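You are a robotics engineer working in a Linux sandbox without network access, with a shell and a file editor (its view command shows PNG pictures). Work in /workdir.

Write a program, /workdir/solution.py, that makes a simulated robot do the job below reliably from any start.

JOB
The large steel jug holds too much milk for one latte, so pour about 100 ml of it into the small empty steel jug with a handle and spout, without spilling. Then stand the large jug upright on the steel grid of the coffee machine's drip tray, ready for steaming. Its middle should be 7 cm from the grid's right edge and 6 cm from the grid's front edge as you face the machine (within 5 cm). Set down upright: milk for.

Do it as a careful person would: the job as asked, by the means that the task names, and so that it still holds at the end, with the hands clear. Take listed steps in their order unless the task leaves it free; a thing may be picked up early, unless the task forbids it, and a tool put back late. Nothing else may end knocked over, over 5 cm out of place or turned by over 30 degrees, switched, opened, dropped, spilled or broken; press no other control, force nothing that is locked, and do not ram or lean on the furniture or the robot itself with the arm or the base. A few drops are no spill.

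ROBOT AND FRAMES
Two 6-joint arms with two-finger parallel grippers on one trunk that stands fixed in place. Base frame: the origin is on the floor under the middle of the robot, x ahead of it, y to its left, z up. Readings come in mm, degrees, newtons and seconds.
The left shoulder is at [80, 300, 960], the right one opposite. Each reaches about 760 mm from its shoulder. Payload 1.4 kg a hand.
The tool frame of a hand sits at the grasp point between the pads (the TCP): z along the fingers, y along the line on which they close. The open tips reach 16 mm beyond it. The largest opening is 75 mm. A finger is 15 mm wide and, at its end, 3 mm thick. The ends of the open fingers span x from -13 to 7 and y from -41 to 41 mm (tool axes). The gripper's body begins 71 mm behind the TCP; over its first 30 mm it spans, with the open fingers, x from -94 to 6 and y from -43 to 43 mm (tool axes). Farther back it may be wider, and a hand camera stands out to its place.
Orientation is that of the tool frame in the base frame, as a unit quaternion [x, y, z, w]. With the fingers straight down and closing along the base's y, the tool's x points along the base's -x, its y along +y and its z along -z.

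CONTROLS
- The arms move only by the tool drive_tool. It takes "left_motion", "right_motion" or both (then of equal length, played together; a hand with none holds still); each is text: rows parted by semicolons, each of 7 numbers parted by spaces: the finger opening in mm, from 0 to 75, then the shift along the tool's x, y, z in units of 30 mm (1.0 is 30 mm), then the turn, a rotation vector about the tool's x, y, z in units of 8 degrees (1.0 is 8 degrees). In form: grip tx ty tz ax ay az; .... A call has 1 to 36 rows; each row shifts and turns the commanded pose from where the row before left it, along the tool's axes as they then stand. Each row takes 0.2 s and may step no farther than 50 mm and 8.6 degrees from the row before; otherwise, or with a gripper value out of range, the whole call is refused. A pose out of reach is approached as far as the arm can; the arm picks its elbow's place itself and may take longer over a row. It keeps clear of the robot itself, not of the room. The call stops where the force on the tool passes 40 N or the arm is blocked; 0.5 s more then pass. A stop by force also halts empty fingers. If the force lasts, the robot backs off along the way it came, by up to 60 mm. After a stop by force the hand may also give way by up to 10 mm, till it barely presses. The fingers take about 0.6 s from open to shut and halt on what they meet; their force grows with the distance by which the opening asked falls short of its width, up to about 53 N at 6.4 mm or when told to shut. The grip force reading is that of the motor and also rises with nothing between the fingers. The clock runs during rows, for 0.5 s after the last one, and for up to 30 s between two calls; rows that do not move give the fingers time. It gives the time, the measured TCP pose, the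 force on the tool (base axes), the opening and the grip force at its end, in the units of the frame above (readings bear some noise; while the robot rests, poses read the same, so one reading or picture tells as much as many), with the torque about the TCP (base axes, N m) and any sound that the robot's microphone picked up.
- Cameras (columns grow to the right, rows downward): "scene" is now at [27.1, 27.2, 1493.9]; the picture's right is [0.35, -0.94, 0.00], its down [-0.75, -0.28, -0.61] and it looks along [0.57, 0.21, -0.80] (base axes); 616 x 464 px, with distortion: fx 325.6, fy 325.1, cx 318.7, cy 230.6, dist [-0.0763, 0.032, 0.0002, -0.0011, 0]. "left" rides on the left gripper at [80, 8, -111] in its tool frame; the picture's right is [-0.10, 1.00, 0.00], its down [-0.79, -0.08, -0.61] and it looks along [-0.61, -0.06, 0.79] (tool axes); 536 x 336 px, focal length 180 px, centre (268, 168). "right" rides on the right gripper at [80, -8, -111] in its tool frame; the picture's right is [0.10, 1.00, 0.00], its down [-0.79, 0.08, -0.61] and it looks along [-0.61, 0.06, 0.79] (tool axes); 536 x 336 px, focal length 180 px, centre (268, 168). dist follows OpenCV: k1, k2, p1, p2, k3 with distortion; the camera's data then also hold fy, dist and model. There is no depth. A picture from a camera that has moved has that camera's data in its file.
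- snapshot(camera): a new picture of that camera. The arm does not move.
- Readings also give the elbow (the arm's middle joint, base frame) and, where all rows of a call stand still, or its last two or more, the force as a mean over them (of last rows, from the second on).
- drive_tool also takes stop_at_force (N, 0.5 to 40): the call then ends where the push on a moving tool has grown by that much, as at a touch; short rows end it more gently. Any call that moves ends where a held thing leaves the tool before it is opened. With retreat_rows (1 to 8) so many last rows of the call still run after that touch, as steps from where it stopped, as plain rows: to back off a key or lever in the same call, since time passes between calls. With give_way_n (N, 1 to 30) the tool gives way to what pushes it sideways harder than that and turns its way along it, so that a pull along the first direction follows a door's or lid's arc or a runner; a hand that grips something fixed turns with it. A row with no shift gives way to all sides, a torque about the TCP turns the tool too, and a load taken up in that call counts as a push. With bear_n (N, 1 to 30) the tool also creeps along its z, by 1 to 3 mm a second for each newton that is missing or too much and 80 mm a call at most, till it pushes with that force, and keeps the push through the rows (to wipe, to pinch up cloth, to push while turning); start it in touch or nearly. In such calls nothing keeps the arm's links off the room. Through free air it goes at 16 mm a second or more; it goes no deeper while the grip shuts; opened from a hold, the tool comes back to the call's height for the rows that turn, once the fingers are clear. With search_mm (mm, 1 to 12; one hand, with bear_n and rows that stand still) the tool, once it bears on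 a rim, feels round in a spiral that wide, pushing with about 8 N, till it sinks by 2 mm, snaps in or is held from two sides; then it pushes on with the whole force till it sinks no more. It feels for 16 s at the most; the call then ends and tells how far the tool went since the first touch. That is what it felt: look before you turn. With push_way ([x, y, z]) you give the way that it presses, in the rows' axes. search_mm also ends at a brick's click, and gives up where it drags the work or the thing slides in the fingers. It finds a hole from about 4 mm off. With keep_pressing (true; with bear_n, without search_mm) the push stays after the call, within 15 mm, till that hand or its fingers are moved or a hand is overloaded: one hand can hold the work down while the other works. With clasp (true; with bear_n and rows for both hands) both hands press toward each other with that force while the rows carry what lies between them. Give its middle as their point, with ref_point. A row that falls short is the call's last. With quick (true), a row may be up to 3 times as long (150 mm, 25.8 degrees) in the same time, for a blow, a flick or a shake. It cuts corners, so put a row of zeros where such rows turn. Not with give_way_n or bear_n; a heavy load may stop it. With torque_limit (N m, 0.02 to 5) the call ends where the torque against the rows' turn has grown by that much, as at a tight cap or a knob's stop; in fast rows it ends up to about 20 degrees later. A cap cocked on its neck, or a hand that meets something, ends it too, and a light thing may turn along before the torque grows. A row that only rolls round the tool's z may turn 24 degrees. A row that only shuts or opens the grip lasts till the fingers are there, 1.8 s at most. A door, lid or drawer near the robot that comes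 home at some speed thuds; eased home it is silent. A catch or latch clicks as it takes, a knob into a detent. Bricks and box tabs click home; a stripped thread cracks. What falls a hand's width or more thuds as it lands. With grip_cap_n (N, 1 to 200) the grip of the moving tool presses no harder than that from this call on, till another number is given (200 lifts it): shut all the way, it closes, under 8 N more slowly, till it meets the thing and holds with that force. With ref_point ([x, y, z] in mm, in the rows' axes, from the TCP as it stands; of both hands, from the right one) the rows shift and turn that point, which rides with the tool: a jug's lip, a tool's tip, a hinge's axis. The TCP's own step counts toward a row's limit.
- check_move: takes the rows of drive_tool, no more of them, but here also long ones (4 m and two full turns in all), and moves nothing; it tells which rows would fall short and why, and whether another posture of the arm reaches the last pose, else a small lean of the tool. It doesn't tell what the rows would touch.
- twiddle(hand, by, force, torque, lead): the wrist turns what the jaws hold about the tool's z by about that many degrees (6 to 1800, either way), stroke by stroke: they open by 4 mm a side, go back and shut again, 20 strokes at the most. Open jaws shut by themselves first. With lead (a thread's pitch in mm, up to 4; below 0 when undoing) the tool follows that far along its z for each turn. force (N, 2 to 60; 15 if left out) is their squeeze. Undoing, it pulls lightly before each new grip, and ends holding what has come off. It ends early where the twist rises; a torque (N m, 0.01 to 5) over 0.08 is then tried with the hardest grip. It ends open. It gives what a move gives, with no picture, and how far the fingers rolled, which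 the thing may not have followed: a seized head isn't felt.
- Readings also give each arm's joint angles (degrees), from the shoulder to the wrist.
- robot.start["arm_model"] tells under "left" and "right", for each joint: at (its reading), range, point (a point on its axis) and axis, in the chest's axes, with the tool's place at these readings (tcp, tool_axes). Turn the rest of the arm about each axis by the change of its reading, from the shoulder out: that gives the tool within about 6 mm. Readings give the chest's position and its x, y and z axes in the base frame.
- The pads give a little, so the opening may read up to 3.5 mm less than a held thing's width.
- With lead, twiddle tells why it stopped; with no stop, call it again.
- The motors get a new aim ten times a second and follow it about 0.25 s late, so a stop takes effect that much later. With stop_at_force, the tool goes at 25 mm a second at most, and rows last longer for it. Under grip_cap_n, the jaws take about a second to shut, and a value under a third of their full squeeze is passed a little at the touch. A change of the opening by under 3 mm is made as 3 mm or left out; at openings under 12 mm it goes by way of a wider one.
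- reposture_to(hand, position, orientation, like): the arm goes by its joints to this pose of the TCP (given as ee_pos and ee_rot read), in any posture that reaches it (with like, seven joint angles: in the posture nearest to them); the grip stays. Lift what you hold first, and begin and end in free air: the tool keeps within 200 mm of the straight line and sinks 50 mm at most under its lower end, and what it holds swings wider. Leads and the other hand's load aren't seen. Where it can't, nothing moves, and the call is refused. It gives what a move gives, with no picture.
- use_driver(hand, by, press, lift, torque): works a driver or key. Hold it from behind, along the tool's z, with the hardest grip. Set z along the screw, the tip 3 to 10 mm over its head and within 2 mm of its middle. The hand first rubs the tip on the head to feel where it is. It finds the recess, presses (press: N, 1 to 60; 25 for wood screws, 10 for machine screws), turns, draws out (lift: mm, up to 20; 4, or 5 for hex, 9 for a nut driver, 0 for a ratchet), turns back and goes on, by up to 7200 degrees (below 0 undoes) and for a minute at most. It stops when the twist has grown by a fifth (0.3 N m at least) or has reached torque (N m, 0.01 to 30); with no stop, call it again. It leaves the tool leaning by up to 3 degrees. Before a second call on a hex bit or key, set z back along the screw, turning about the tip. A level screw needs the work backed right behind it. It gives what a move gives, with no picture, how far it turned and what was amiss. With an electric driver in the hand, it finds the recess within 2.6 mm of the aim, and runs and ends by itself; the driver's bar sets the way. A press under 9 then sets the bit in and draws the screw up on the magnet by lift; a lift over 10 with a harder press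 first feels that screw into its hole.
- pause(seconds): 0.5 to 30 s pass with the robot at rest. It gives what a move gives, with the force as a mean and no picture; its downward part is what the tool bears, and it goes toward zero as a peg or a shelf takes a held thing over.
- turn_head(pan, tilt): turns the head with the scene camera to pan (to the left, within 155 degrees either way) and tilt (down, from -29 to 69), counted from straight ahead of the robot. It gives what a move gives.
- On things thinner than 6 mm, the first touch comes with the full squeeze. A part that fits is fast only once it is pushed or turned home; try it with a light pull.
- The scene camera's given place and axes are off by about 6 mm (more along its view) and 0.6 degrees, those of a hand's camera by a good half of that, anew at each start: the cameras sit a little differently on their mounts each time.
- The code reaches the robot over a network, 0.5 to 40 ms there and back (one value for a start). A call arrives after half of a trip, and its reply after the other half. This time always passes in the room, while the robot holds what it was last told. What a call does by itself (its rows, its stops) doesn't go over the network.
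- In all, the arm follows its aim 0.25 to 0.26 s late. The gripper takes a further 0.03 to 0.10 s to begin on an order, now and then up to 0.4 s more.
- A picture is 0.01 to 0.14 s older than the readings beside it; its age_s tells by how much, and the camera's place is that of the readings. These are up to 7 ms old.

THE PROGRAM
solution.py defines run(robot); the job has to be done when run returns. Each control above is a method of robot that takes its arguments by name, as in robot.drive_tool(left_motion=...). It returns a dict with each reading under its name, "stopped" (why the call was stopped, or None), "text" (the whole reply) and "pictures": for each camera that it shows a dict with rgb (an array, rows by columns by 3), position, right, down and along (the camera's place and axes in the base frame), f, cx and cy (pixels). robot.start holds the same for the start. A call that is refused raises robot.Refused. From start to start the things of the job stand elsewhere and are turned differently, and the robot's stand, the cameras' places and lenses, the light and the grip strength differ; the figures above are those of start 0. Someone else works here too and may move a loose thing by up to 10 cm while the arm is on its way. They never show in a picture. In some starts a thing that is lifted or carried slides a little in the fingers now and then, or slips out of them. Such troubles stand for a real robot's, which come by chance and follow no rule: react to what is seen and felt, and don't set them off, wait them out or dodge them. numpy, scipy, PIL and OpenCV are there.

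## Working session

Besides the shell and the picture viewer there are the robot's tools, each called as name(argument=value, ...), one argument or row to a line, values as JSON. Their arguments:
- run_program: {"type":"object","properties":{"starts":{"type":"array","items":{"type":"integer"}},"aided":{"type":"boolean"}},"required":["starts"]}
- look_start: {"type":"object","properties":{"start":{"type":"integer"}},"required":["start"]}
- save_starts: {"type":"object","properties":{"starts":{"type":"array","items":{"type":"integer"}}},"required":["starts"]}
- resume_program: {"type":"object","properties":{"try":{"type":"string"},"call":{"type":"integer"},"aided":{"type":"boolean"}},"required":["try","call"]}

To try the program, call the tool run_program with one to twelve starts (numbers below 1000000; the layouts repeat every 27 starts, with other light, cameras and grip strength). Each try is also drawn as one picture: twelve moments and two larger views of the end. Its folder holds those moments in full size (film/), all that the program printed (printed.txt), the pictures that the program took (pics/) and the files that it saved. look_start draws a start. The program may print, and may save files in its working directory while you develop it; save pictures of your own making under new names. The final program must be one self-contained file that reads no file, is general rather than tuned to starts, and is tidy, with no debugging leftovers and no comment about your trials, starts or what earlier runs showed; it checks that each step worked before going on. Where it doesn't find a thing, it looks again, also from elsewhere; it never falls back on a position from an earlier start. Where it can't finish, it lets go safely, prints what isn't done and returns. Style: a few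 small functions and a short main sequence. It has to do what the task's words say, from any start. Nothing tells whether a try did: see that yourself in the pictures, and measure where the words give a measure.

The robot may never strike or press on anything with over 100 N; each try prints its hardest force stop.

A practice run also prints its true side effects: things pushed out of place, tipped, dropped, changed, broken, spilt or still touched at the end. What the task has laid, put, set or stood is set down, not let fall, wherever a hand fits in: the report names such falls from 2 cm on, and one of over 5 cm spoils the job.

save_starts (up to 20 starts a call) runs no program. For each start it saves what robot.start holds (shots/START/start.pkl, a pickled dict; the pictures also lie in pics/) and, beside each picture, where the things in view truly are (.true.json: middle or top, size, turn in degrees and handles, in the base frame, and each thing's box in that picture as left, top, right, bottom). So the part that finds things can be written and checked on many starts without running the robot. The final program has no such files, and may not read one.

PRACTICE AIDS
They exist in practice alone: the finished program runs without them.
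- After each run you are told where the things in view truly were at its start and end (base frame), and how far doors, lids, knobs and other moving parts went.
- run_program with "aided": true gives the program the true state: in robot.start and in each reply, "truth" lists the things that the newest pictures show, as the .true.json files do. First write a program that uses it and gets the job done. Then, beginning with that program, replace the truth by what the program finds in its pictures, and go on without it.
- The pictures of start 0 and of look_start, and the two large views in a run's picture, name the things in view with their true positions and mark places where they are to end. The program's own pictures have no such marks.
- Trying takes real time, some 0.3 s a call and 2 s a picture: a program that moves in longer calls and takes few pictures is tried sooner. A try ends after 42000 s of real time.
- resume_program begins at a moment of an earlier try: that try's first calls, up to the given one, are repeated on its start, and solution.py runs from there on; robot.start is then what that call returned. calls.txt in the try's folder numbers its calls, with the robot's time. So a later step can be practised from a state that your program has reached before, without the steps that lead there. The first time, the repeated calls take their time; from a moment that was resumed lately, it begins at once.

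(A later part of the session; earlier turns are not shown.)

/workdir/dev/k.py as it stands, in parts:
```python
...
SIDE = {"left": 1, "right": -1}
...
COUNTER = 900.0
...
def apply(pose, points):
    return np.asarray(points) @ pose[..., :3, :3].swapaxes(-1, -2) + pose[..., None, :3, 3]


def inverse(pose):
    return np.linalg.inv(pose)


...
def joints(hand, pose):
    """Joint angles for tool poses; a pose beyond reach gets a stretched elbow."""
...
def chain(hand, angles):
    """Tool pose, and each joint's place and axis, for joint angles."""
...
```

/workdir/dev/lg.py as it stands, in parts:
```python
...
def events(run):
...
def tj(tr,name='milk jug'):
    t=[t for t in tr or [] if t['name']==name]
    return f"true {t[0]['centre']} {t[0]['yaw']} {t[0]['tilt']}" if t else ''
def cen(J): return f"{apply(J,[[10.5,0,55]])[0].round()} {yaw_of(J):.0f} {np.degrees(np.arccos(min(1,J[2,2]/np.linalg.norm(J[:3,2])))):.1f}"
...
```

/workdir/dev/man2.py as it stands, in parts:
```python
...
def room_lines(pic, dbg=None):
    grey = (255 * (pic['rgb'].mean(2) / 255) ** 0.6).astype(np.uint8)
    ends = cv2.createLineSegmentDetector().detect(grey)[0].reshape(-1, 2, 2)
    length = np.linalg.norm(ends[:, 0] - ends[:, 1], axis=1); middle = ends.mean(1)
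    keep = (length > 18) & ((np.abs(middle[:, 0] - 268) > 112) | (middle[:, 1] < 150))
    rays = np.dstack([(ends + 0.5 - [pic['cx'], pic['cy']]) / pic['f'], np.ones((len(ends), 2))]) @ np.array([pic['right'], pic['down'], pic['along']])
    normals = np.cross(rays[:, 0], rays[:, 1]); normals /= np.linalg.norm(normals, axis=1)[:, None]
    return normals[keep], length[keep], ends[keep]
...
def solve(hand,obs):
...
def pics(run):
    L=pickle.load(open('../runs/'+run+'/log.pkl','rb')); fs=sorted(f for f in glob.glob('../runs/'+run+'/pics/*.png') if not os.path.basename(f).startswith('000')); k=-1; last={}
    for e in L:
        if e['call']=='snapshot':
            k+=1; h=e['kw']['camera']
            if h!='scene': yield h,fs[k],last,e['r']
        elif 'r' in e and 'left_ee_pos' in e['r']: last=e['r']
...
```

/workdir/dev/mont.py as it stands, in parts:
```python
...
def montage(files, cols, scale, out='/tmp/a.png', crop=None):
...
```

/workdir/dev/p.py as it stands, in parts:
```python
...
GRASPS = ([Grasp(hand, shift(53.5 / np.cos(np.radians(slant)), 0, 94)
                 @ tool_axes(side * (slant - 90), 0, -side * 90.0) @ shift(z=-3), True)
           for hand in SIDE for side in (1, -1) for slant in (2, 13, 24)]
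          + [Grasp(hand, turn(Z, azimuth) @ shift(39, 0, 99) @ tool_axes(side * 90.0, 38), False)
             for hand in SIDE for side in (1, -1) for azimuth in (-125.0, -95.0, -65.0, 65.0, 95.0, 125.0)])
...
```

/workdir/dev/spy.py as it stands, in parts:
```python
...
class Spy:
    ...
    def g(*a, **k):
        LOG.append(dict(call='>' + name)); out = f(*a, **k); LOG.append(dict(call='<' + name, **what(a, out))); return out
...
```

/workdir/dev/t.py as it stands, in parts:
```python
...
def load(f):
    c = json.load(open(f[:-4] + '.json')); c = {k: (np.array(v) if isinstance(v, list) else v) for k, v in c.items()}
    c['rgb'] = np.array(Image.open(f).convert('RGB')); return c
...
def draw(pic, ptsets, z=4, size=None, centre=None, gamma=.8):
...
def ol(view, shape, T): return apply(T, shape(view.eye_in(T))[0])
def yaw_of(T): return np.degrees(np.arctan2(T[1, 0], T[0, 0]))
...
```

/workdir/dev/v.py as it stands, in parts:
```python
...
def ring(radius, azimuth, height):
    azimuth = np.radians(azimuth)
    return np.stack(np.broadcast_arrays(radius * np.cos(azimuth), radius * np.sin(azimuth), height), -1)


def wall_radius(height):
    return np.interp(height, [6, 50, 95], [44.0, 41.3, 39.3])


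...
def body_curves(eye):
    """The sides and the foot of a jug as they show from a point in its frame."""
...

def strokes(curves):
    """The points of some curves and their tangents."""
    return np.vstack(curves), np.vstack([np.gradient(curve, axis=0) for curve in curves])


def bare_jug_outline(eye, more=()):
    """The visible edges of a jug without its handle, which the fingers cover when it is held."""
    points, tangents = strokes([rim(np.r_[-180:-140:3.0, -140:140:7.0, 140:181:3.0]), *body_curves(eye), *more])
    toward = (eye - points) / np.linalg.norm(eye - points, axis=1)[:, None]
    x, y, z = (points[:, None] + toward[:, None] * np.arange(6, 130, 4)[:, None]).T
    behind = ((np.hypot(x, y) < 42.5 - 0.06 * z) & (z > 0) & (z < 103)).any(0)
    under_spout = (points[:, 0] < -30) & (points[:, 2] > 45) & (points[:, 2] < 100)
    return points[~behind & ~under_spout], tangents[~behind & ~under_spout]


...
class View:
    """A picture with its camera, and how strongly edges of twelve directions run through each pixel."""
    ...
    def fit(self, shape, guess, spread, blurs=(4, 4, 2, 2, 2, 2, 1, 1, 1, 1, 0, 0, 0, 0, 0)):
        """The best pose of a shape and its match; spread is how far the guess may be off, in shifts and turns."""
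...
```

View /tmp/a.png

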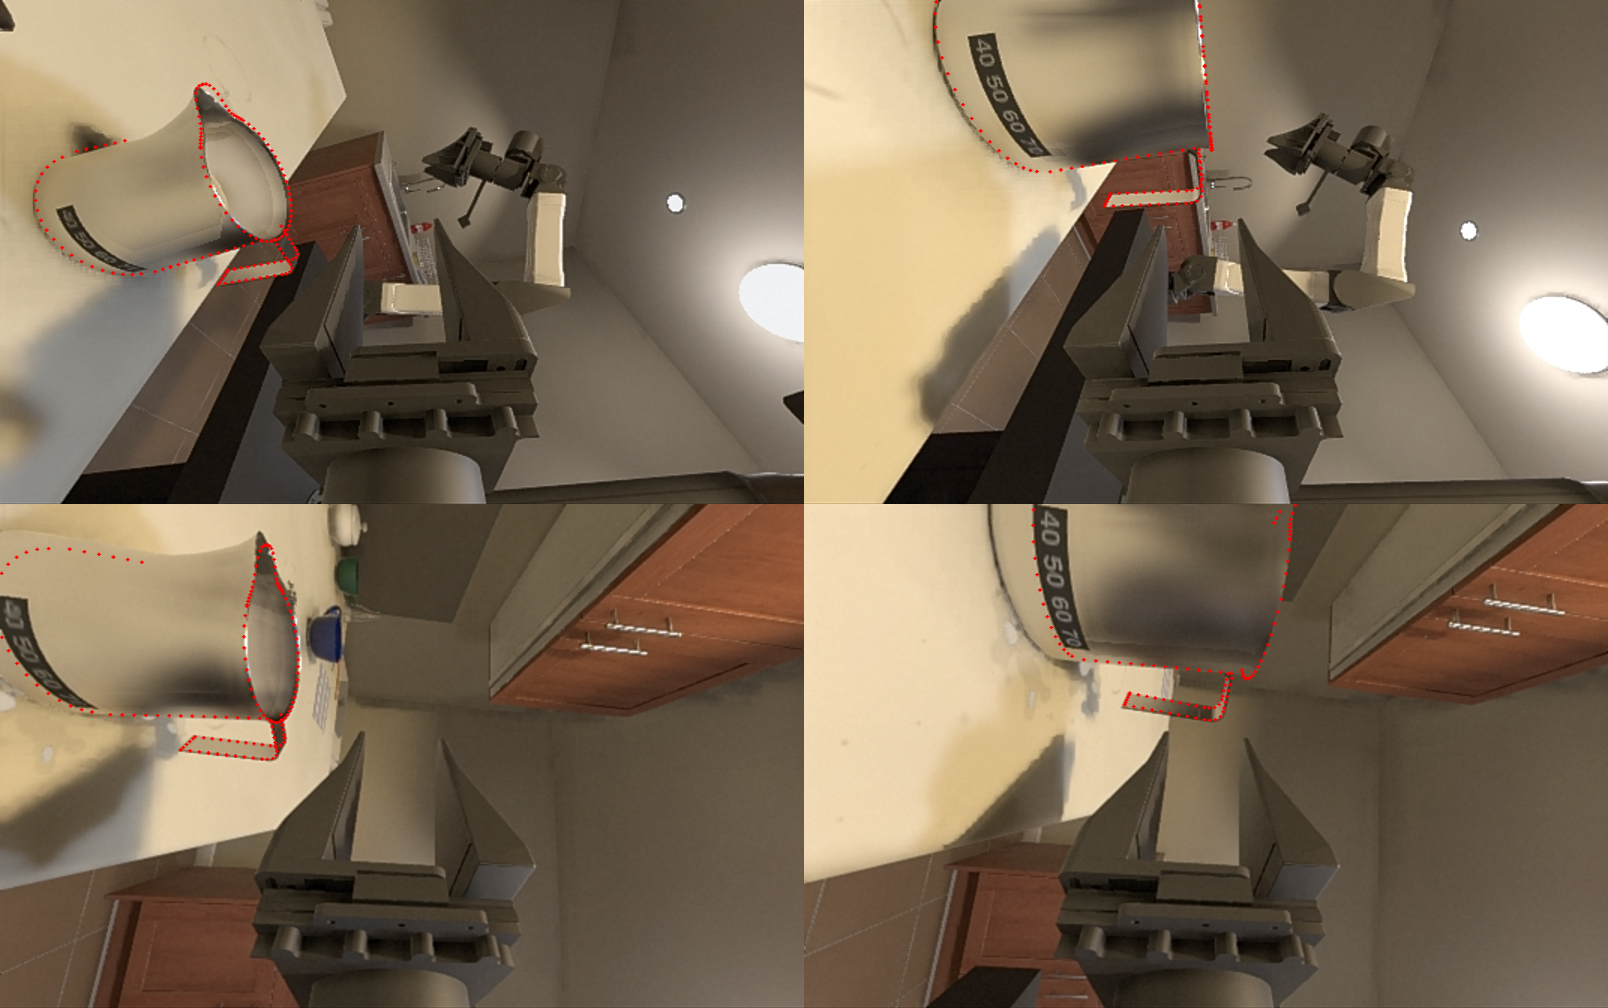

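```bash
cd /workdir/dev; mkdir -p old13; cp k.py v.py p.py m.py j.py spy.py old13/
python - <<'E'
import re
s=open('v.py').read()
s=s.replace('''def strokes(curves):''','''def sticker_curves():
    around, height = np.linspace(-126, -54, 13), np.linspace(15, 23, 3)
    return ([ring(wall_radius(edge) + 0.3, around, edge) for edge in (14, 24)]
            + [ring(wall_radius(height) + 0.3, end, height) for end in around[[0, -1]]])


def strokes(curves):''')
s=s.replace("*body_curves(eye), *more])","*body_curves(eye),\n                                *sticker_curves(), *more])")
open('v.py','w').write(s)
E
cat > rf.py <<'E'
from lg import *
# refit hand camera pictures: rf.py RUN picnums
ims=[]
for a in sys.argv[1:]:
  run,want=a.split(':'); want=want.split(',')
  for e,f,m,tr in events('../runs/'+run):
    if e['call']=='<fit' and os.path.basename(f)[:3] in want and e['shape']!='machine_outline':
        pic=load(f); v=View(pic); J,s=v.fit(jug_outline,e['guess'],e['spread'])
        print(run,os.path.basename(f),'old %.2f'%e['match'],cen(e['pose']),'new %.2f'%s,cen(J),tj(tr))
        ims.append(draw(pic,[ol(v,jug_outline,J)],1.5,536,(268,268))[:504])
montage(ims,2,1)
E
python rf.py 013_start1:040,042,094,096
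```

```text
013_start1 040_left.png old 0.44 [ 395. -118.  935.] -179 8.4 new 0.46 [ 394. -119.  934.] -178 8.7 true [403.0, -122.0, 955.0] -180.0 0
013_start1 042_left.png old 0.40 [ 406. -118.  928.] -177 8.4 new 0.41 [ 406. -119.  928.] -177 9.0 true [403.0, -122.0, 955.0] -180.0 0
013_start1 094_right.png old 0.44 [ 455. -274.  950.] -133 1.3 new 0.44 [ 451. -262.  955.] -131 2.3 true [450.0, -259.0, 955.0] -130.0 0
013_start1 096_right.png old 0.39 [ 456. -277.  958.] -134 4.0 new 0.38 [ 449. -264.  954.] -130 4.5 true [450.0, -259.0, 955.0] -130.0 0
```

View /tmp/a.png

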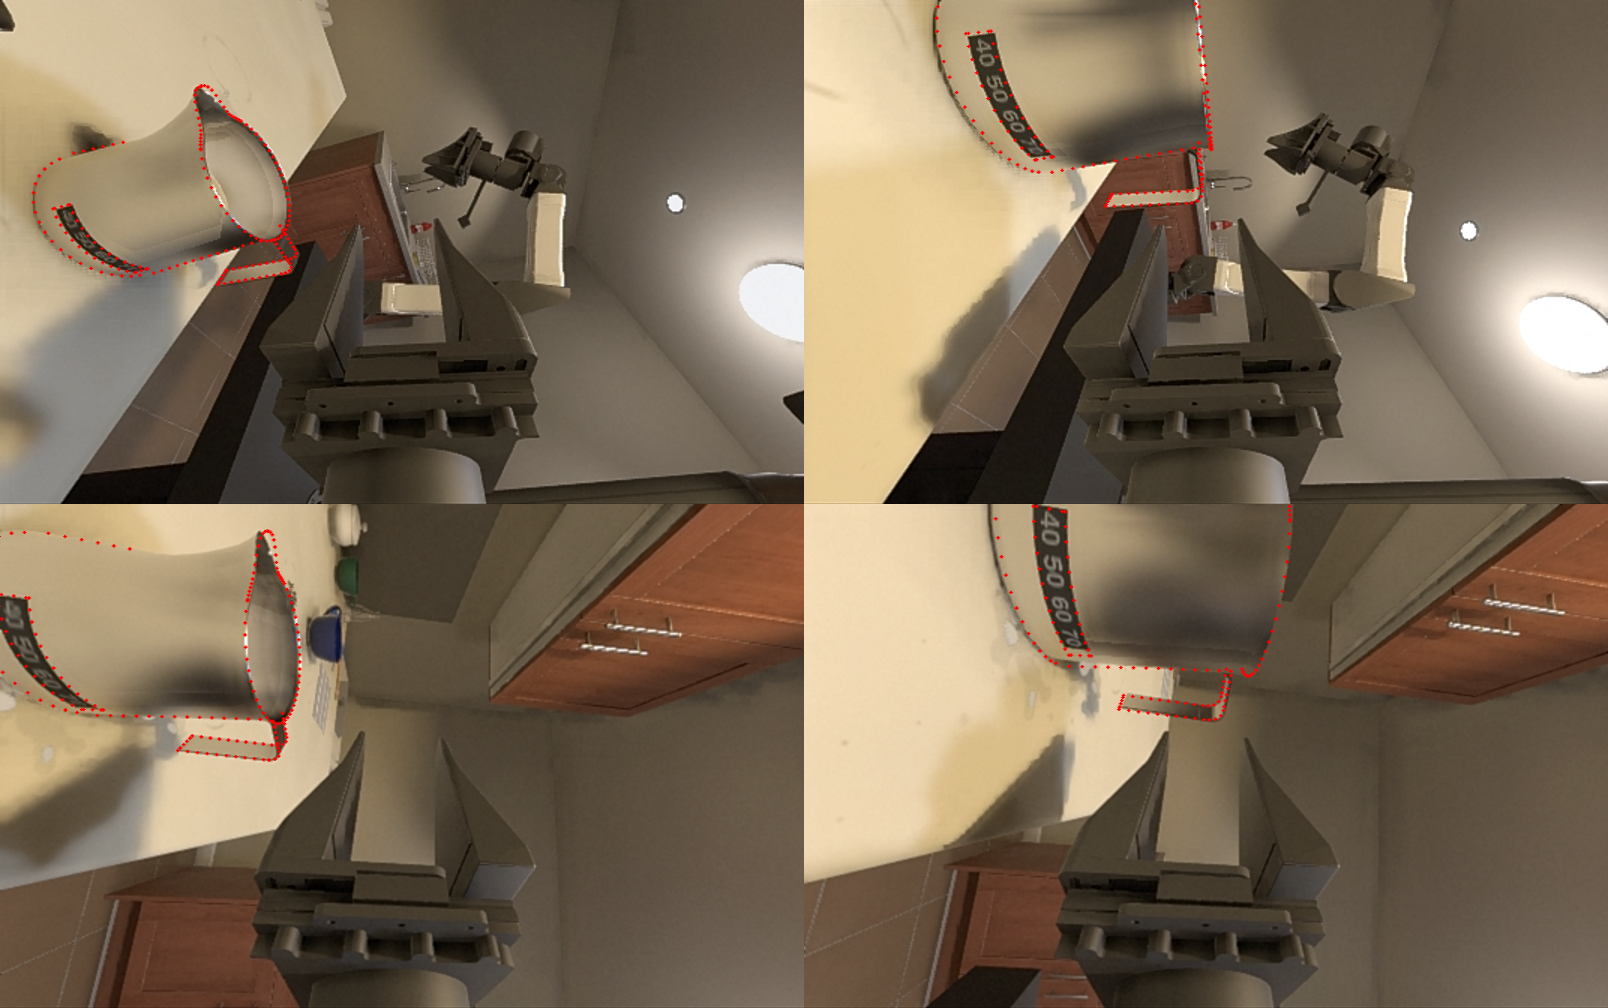

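```bash
cd /workdir/dev; cat > hp.py <<'E'
from man2 import *
for run in sorted(os.listdir('../runs')):
    try:
        o=[(os.path.basename(f)[:5],m[h+'_opening']) for h,f,m,r in pics(run)]
        print(run,o)
    except Exception as e: print(run,'x',e)
E
python hp.py
```

```text
003_start0 x 'call'
004_start14 x 'call'
005_start0 x 'call'
006_start0 x 'call'
006_start1 x 'call'
006_start10 x 'call'
006_start11 x 'call'
006_start2 x 'call'
006_start3 x 'call'
006_start4 x 'call'
006_start5 x 'call'
006_start6 x 'call'
006_start7 x 'call'
006_start8 x 'call'
006_start9 x 'call'
007_start22 [('010_l', 45.1), ('014_l', 45.1), ('019_l', 45.1), ('022_l', 2.8), ('029_l', 2.8), ('037_l', 2.8), ('044_l', 2.8), ('051_l', 2.8), ('056_l', 2.8), ('062_l', 2.8), ('066_l', 2.8), ('070_l', 2.8), ('074_l', 2.8), ('081_l', 2.8), ('085_l', 2.8), ('088_l', 2.8), ('094_l', 2.8), ('102_l', 2.8), ('108_l', 2.8), ('112_l', 2.8), ('116_l', 44.6)]
008_start22 [('011_l', 42.1), ('016_l', 42.1)]
008_start3 [('010_r', 42.1), ('017_r', 41.0), ('040_l', 42.1), ('045_l', 42.1), ('129_r', 42.1), ('132_r', 42.1), ('156_r', 42.1), ('160_r', 42.1), ('174_r', 42.1), ('180_r', 42.1)]
009_start22 x [Errno 2] No such file or directory: '../runs/009_start22/log.pkl'
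010_start22 x [Errno 2] No such file or directory: '../runs/010_start22/log.pkl'
011_start3 x [Errno 2] No such file or directory: '../runs/011_start3/log.pkl'
012_start3 x [Errno 2] No such file or directory: '../runs/012_start3/log.pkl'
013_start1 [('009_r', 42.0), ('011_r', 42.0), ('040_l', 42.0), ('042_l', 42.0), ('069_l', 41.7), ('071_l', 41.7), ('094_r', 41.7), ('096_r', 41.7)]
013_start22 [('010_l', 42.1), ('013_l', 42.1)]
013_start3 [('010_r', 42.1), ('012_r', 42.1), ('037_l', 42.1), ('039_l', 42.1)]
```

```bash
cd /workdir/dev; cat > ih.py <<'E'
from man2 import *
def in_gripper(view):
    pass
ims=[]
for h,f,m,r in pics('007_start22'):
    if m[h+'_opening']>10: continue
    pic=load(f); v=View(pic); T=rd(m,h); g=GRASPS[0]
    guess=T@inverse(g.tool)
    J,s=v.fit(jug_outline,guess,[4,4,4,2,2,8])
    t=[t for t in r.get('truth',[]) if t['name']=='milk jug']
    d=inverse(guess)@J
    print(os.path.basename(f),'%.2f'%s,'pinch point moved',(apply(inverse(J),[T[:3,3]])[0]-g.tool[:3,3]),'rot',rv(d),'true rel yaw %.0f'%((t[0]['yaw']-yaw_of(guess)+180)%360-180), t[0]['tilt'])
    ims.append(draw(pic,[ol(v,jug_outline,J)],1,536,(268,268))[:336])
montage(ims[::2],3,1)
E
python ih.py
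```

```text
022_left.png 0.32 pinch point moved [-4.7  2.5 -2.9] rot [  1.2  -1.1 -10.1] true rel yaw -7 3
029_left.png 0.32 pinch point moved [-5.9  3.  -1.6] rot [ 0.7 -0.4 -9.1] true rel yaw -7 3
037_left.png 0.32 pinch point moved [-6.6 -8.3 -1.5] rot [-0.5 -0.   2.5] true rel yaw -7 4
044_left.png 0.35 pinch point moved [-5.5  1.4 -2.1] rot [-0.3 -0.7 -8.3] true rel yaw -8 3
051_left.png 0.35 pinch point moved [-6.9  2.7 -1.5] rot [ 1.  -0.1 -8.6] true rel yaw -8 4
056_left.png 0.34 pinch point moved [-5.5  1.7 -2.1] rot [ 0.1 -1.  -8.7] true rel yaw -8 4
062_left.png 0.36 pinch point moved [-5.7  2.3 -2.4] rot [-0.1 -1.1 -9.6] true rel yaw -7 32
066_left.png 0.35 pinch point moved [-6.5  3.1 -2. ] rot [  0.6  -0.8 -10.1] true rel yaw -8 43
070_left.png 0.35 pinch point moved [-5.5  2.  -2. ] rot [ 0.1 -0.9 -8.8] true rel yaw -7 46
074_left.png 0.36 pinch point moved [-6.4  3.3 -1.7] rot [ 0.6 -0.6 -9.8] true rel yaw -8 50
081_left.png 0.35 pinch point moved [-7.1  4.4 -2.2] rot [  1.6  -0.7 -10.9] true rel yaw -8 54
085_left.png 0.34 pinch point moved [-4.8  1.7 -2.3] rot [-0.6 -1.  -9. ] true rel yaw -9 57
088_left.png 0.35 pinch point moved [-5.8  2.3 -2.3] rot [ 0.4 -1.  -9.3] true rel yaw -8 5
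094_left.png 0.35 pinch point moved [-5.1  1.2 -2.5] rot [-0.5 -1.  -8.3] true rel yaw -7 4
102_left.png 0.31 pinch point moved [-7.  -6.  -2.2] rot [-0.3 -0.7 -7.3] true rel yaw -12 4
108_left.png 0.34 pinch point moved [-8.3 -8.9 -0.6] rot [ 1.1  0.8 -1.8] true rel yaw -12 3
112_left.png 0.33 pinch point moved [-7.8 -7.6 -1.5] rot [ 0.1  0.4 -5. ] true rel yaw -12 2
```

View /tmp/a.png

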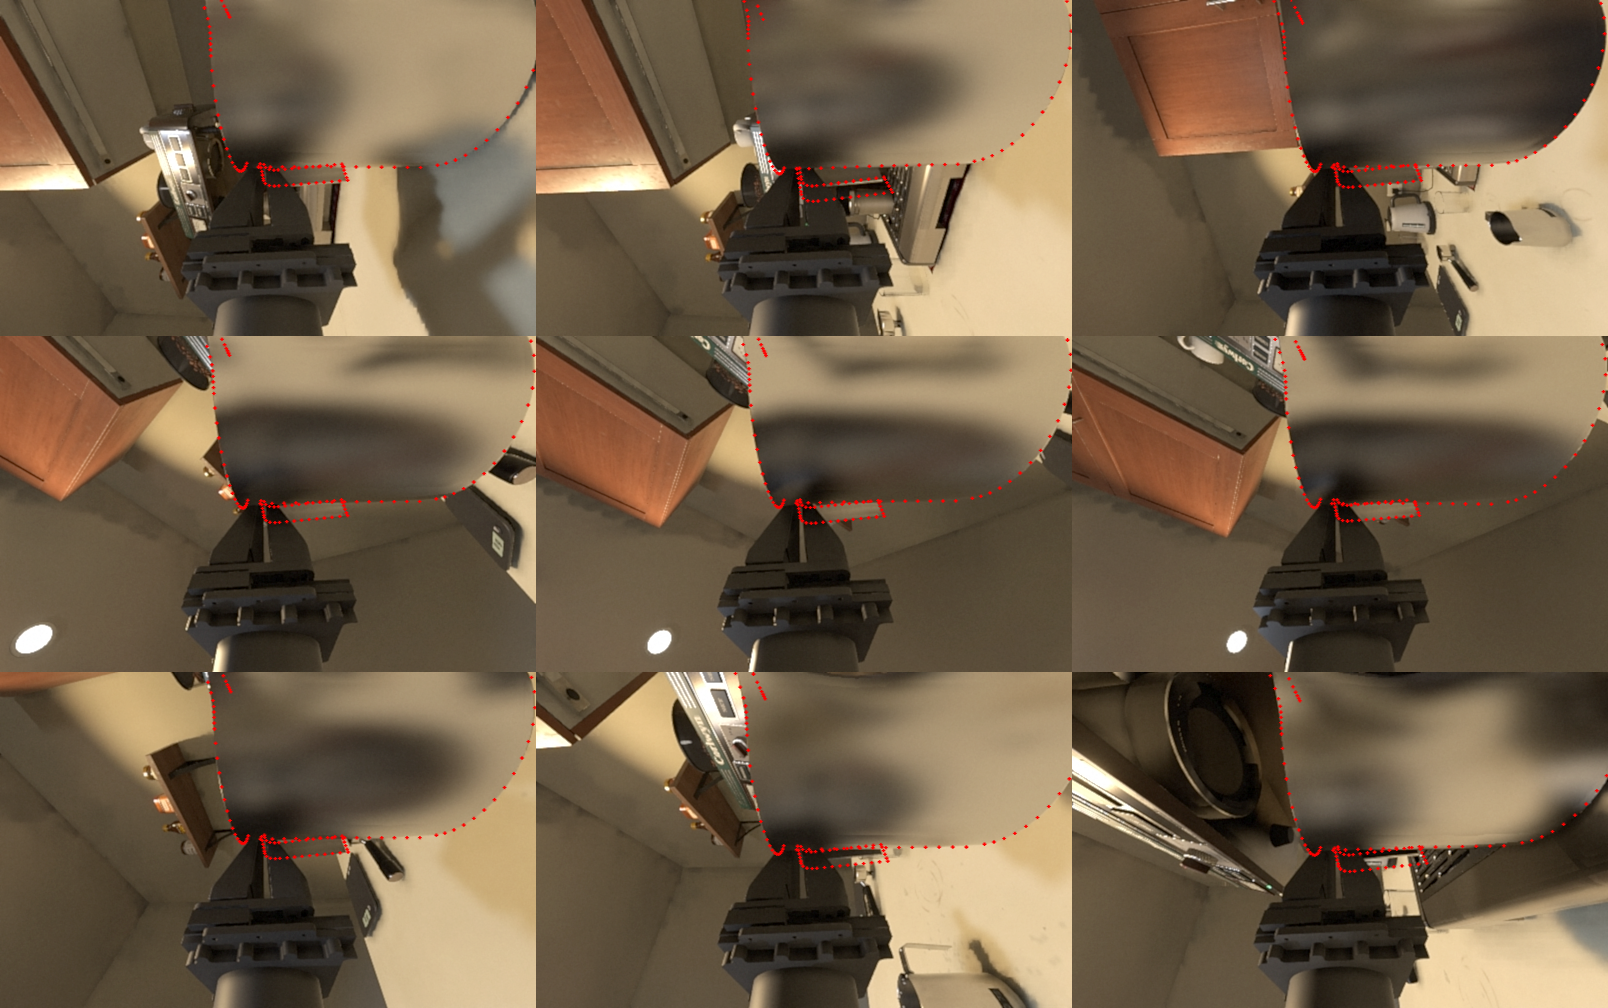

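```bash
cd /workdir/dev; cat > kal.py <<'E'
from man2 import *
DOUBT=np.array([.5,.7,.7,3,1.5,3.5]); NOISE=np.array([1.2,1.2,5])
def update(hand,q,bias,P,jug_read):
    T0=chain(hand,q)[0]; T,pl,ax=chain(hand,q+bias); J=T@inverse(T0)@jug_read; c=apply(J,[70*Z])[0]
    H=np.c_[ax[:,:2],np.radians(np.cross(ax,c-pl))[:,2]].T
    e=np.r_[np.degrees(np.cross(J[:3,2],Z))[:2],COUNTER+70-c[2]]
    K=P@H.T@inverse(H@P@H.T+np.diag(NOISE**2)); return bias+K@e,P-K@H@P,e
for run in sys.argv[1:]:
    B={h:np.zeros(6) for h in SIDE}; P={h:np.diag(DOUBT**2) for h in SIDE}; obs={h:[] for h in SIDE}; g=None
    for e,f,m,tr in events('../runs/'+run):
        c=e['call']
        if c=='<plan_grasp': g=GRASPS[e['grasp']]
        if c=='<fit' and 'scene' not in f:
            h='left' if 'left' in f else 'right'; pic=load(f); J,s=View(pic).fit(jug_outline,e['guess'],e['spread']); q=joints(h,rd(m,h))
            B[h],P[h],r=update(h,q,B[h],P[h],J); obs[h].append((q,*room_lines(pic))); d=solve(h,obs[h])[0]
            Jc=chain(h,q+B[h])[0]@inverse(rd(m,h))@J
            print(run,os.path.basename(f),'res',r,'bias',B[h],'lsd',d,cen(Jc),tj(tr))
        if c=='drive_tool':
            h=[k for k in e['kw'] if 'motion' in k][0][:-7]; r=e['r']; t=[t for t in r.get('truth',[]) if t['name']=='milk jug']
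            if t and float(e['kw'][h+'_motion'].split(';')[-1].split()[0])==0 and g.by_handle:
                q=joints(h,rd(r,h)); J=chain(h,q+B[h])[0]@inverse(g.tool); t=t[0]
                print('    ',r['clock'],'tilt %.1f'%np.degrees(np.arccos(J[2,2])),t['tilt'],'true-pred',(t['centre']-apply(J,[[10.5,0,55]])[0]).round(),q.round())
E
python kal.py 013_start3 013_start22
```

```text
013_start3 010_right.png res [ 0.8  0.6 -9.4] bias [ 0.   0.3  0.2  0.2 -0.   0.7] lsd [-0.   0.1  0.1  1.2  0.1  0.4] [577. -37. 958.] 130 0.9 true [576.0, -39.0, 955.0] 131.0 0
013_start3 012_right.png res [-0.8  0.9 -3.6] bias [0.  0.2 0.2 0.8 0.  0.5] lsd [-0.   0.1  0.1  1.3  0.3  0.3] [575. -40. 956.] 130 0.8 true [576.0, -39.0, 955.0] 131.0 0
     29.0 tilt 1.5 1 true-pred [ 0. -0. -5.] [ 28.  31. 122. -66.  65. -90.]
     32.2 tilt 0.8 1 true-pred [ 1.  1. -9.] [ 28.  28. 121. -61.  65. -90.]
     38.1 tilt 2.7 3 true-pred [ 7.  1. -5.] [ 44.  28. 123. -65. 150. -96.]
     39.8 tilt 3.0 3 true-pred [ 7.  1. -5.] [ 44.  31. 123. -68. 150. -96.]
     42.7 tilt 2.5 3 true-pred [ 7.  0. -3.] [ 44.  32. 123. -70. 150. -95.]
     43.8 tilt 2.5 3 true-pred [ 7.  1. -4.] [ 44.  31. 123. -70. 150. -95.]
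013_start3 037_left.png res [  2.6   1.2 -23.5] bias [ 0.   0.4  0.3  2.2  0.  -0.9] lsd [ 0.   0.1  0.1  2.3  0.  -2.7] [ 476. -165.  958.] 64 0.5 true [478.0, -162.0, 955.0] 61.0 0
013_start3 039_left.png res [  1.1  -3.6 -10.4] bias [ 0.   0.8  0.5  1.2  0.  -2.5] lsd [ 0.   0.1  0.1  2.4  0.1 -2.5] [ 473. -165.  962.] 64 2.6 true [478.0, -162.0, 955.0] 61.0 0
     81.1 tilt 2.8 2 true-pred [ 5.  5. -6.] [ 47.  34. 109. -53. 113.  95.]
     83.8 tilt 3.5 3 true-pred [  4.   5. -10.] [ 47.  32. 108. -49. 113.  94.]
     86.6 tilt 3.5 4 true-pred [  3.   6. -10.] [ 47.  23.  97. -29. 113.  94.]
     90.7 tilt 4.1 5 true-pred [ 7.  4. -8.] [ 30. -30. 129.  -8.  61.  94.]
     95.9 tilt 0.6 1 true-pred [ 7.  4. -4.] [-12. -14. 140. -40.  53.  93.]
     96.8 tilt 1.9 2 true-pred [ 8.  3. -5.] [-12. -14. 140. -40.  52.  93.]
     101.6 tilt 39.3 38 true-pred [ 7.  6. -2.] [ -8. -21. 143. -44.  58.  58.]
     104.1 tilt 39.0 38 true-pred [ 9.  7. -2.] [ -6. -17. 148. -51.  59.  58.]
     111.8 tilt 55.4 54 true-pred [ 4.  8. -3.] [ -2. -23. 147. -45.  61.  41.]
     116.5 tilt 2.0 2 true-pred [ 3.  5. -5.] [ -8. -18. 144. -40.  60.  92.]
     120.1 tilt 2.4 2 true-pred [ 3. 11. -8.] [ 35. -33. 133. -14.  68.  92.]
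     125.5 tilt 1.4 1 true-pred [-1.  5. -5.] [ -8. -18. 143. -40.  61.  92.]
     126.5 tilt 2.3 2 true-pred [-2.  5. -5.] [ -8. -20. 143. -38.  61.  93.]
     131.4 tilt 43.5 43 true-pred [-3. 11. -3.] [ -5. -20. 144. -47.  63.  55.]
     132.3 tilt 43.3 43 true-pred [-3. 10. -3.] [ -5. -19. 144. -48.  63.  54.]
     134.8 tilt 43.1 42 true-pred [-3. 10. -3.] [ -2. -16. 149. -55.  66.  54.]
     135.7 tilt 44.1 43 true-pred [-3. 11. -4.] [ -2. -17. 149. -55.  67.  53.]
     143.4 tilt 61.2 60 true-pred [-3. 11. -2.] [  3. -21. 149. -52.  68.  36.]
     144.1 tilt 61.2 60 true-pred [-3. 11. -2.] [  3. -21. 149. -52.  68.  36.]
     149.1 tilt 2.1 2 true-pred [-8.  9. -5.] [ -5. -18. 143. -37.  69.  91.]
     152.4 tilt 2.2 2 true-pred [-2. 17. -8.] [ 36. -33. 132. -13.  74.  91.]
     160.3 tilt 5.4 6 true-pred [-10. -12.  -4.] [ 30.  24.  96. -39. 164.  81.]
     161.4 tilt 5.4 6 true-pred [-10. -12.  -4.] [ 30.  24.  96. -39. 164.  81.]
     163.4 tilt 1.3 1 true-pred [-10. -13.  -3.] [ 26.  29.  90. -29. 161.  96.]
     165.1 tilt 8.5 8 true-pred [-12. -11.  -2.] [ 22.  27.  85.  -8. 147. 106.]
     169.4 tilt 9.1 9 true-pred [-12.  -6.  -6.] [ 18.  64.  27.  12. 143. 105.]
     171.3 tilt 8.9 9 true-pred [-9. -7. -5.] [ 18.  62.  35.   6. 143. 105.]
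     174.2 tilt 8.3 8 true-pred [-8. -8. -1.] [ 18.  60.  39.   2. 143. 104.]
     175.3 tilt 8.4 8 true-pred [-8. -7. -0.] [ 18.  60.  39.   2. 143. 104.]
013_start22 010_left.png res [-1.8 -4.1 12.2] bias [ 0.   0.1  0.  -3.2  0.  -0.2] lsd [-0.1 -0.2 -0.2 -3.5  1.2 -0.6] [587.   7. 958.] 66 1.4 true [571.0, 6.0, 955.0] 68.0 0
013_start22 013_left.png res [-0.2 -1.6 -1.4] bias [ 0.   0.3  0.1 -3.8  0.  -0.5] lsd [-0.1 -0.2 -0.2 -3.3  1.2 -0.5] [585.   9. 957.] 67 1.2 true [571.0, 6.0, 955.0] 68.0 0
     31.4 tilt 1.1 0 true-pred [-13.  -3.  -0.] [ 20.  35. 112. -53.  89.  91.]
     34.5 tilt 2.0 2 true-pred [-14.  -4.  -4.] [ 20.  33. 112. -49.  89.  91.]
     37.2 tilt 1.4 1 true-pred [-26.  -5.  -3.] [ 20.  21. 103. -29.  89.  92.]
     40.8 tilt 2.6 3 true-pred [-22.   1.  -3.] [ 21. -24. 129.  -9.  47.  87.]
     41.7 tilt 3.1 4 true-pred [-22.   1.  -4.] [ 22. -22. 128.  -8.  49.  87.]
     42.6 tilt 2.7 4 true-pred [-22.  -3.  -4.] [ 21. -24. 128.  -9.  48.  87.]
     43.6 tilt 2.8 4 true-pred [-22.  -2.  -3.] [ 22. -23. 128.  -9.  48.  87.]
     49.3 tilt 1.0 1 true-pred [-14.  -7.  -1.] [-27. -10. 139. -35.  85.  91.]
     50.2 tilt 1.2 2 true-pred [-14.  -7.  -1.] [-27. -11. 140. -36.  83.  91.]
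     55.1 tilt 39.5 39 true-pred [-18.  -1.  -4.] [-22. -15. 149. -54.  87.  54.]
     57.7 tilt 39.7 39 true-pred [-17.  -2.  -4.] [-23.  -9. 150. -58.  82.  53.]
     58.6 tilt 39.9 39 true-pred [-17.  -2.  -4.] [-23.  -8. 149. -59.  83.  53.]
     66.2 tilt 55.4 55 true-pred [-19.   1.  -4.] [-18. -12. 149. -58.  86.  37.]
     71.1 tilt 2.7 3 true-pred [-17.  -6.  -1.] [-26. -12. 144. -41.  81.  92.]
     75.3 tilt 2.3 3 true-pred [-22.  -3.  -5.] [ 28. -29. 136. -15.  63.  92.]
     81.3 tilt 2.7 3 true-pred [-21.  -9.  -1.] [-27. -12. 143. -40.  81.  92.]
     86.5 tilt 41.9 41 true-pred [-24.  -3.  -5.] [-19. -11. 148. -56.  92.  50.]
     89.0 tilt 41.9 41 true-pred [-23.  -3.  -5.] [-18.  -6. 152. -66.  93.  50.]
     89.9 tilt 42.0 41 true-pred [-23.  -4.  -5.] [-19.  -6. 152. -67.  92.  50.]
     97.7 tilt 61.1 60 true-pred [-24.   0.  -6.] [-13.  -8. 152. -69.  93.  30.]
     99.0 tilt 61.1 60 true-pred [-24.   0.  -6.] [-13.  -8. 152. -69.  93.  30.]
     104.4 tilt 1.7 2 true-pred [-22.  -9.  -1.] [-23. -13. 144. -38.  91.  92.]
     108.5 tilt 1.2 1 true-pred [-25.  -1.  -4.] [ 32. -31. 135. -11.  74.  91.]
     116.8 tilt 5.4 5 true-pred [-24.  -7.  -1.] [ 29.  30.  85. -15. 168. 103.]
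     117.9 tilt 5.4 5 true-pred [-24.  -7.  -1.] [ 29.  30.  85. -15. 168. 103.]
     119.7 tilt 4.2 3 true-pred [-24.  -8.   0.] [ 27.  38.  79. -15. 167. 102.]
     121.0 tilt 1.8 1 true-pred [-24.  -8.  -1.] [ 27.  35.  84. -20. 166.  97.]
     125.8 tilt 3.3 3 true-pred [-16.  -8.  -5.] [ 22.  70.  31.  -4. 162.  96.]
     127.9 tilt 5.5 5 true-pred [-11.  -7. -11.] [ 22.  74.  22.  -2. 161.  97.]
     131.0 tilt 3.4 3 true-pred [-11.  -8.  -9.] [ 22.  73.  24.  -3. 160.  95.]
     132.2 tilt 3.3 3 true-pred [-10.  -7.  -9.] [ 22.  73.  24.  -2. 160.  95.]
```

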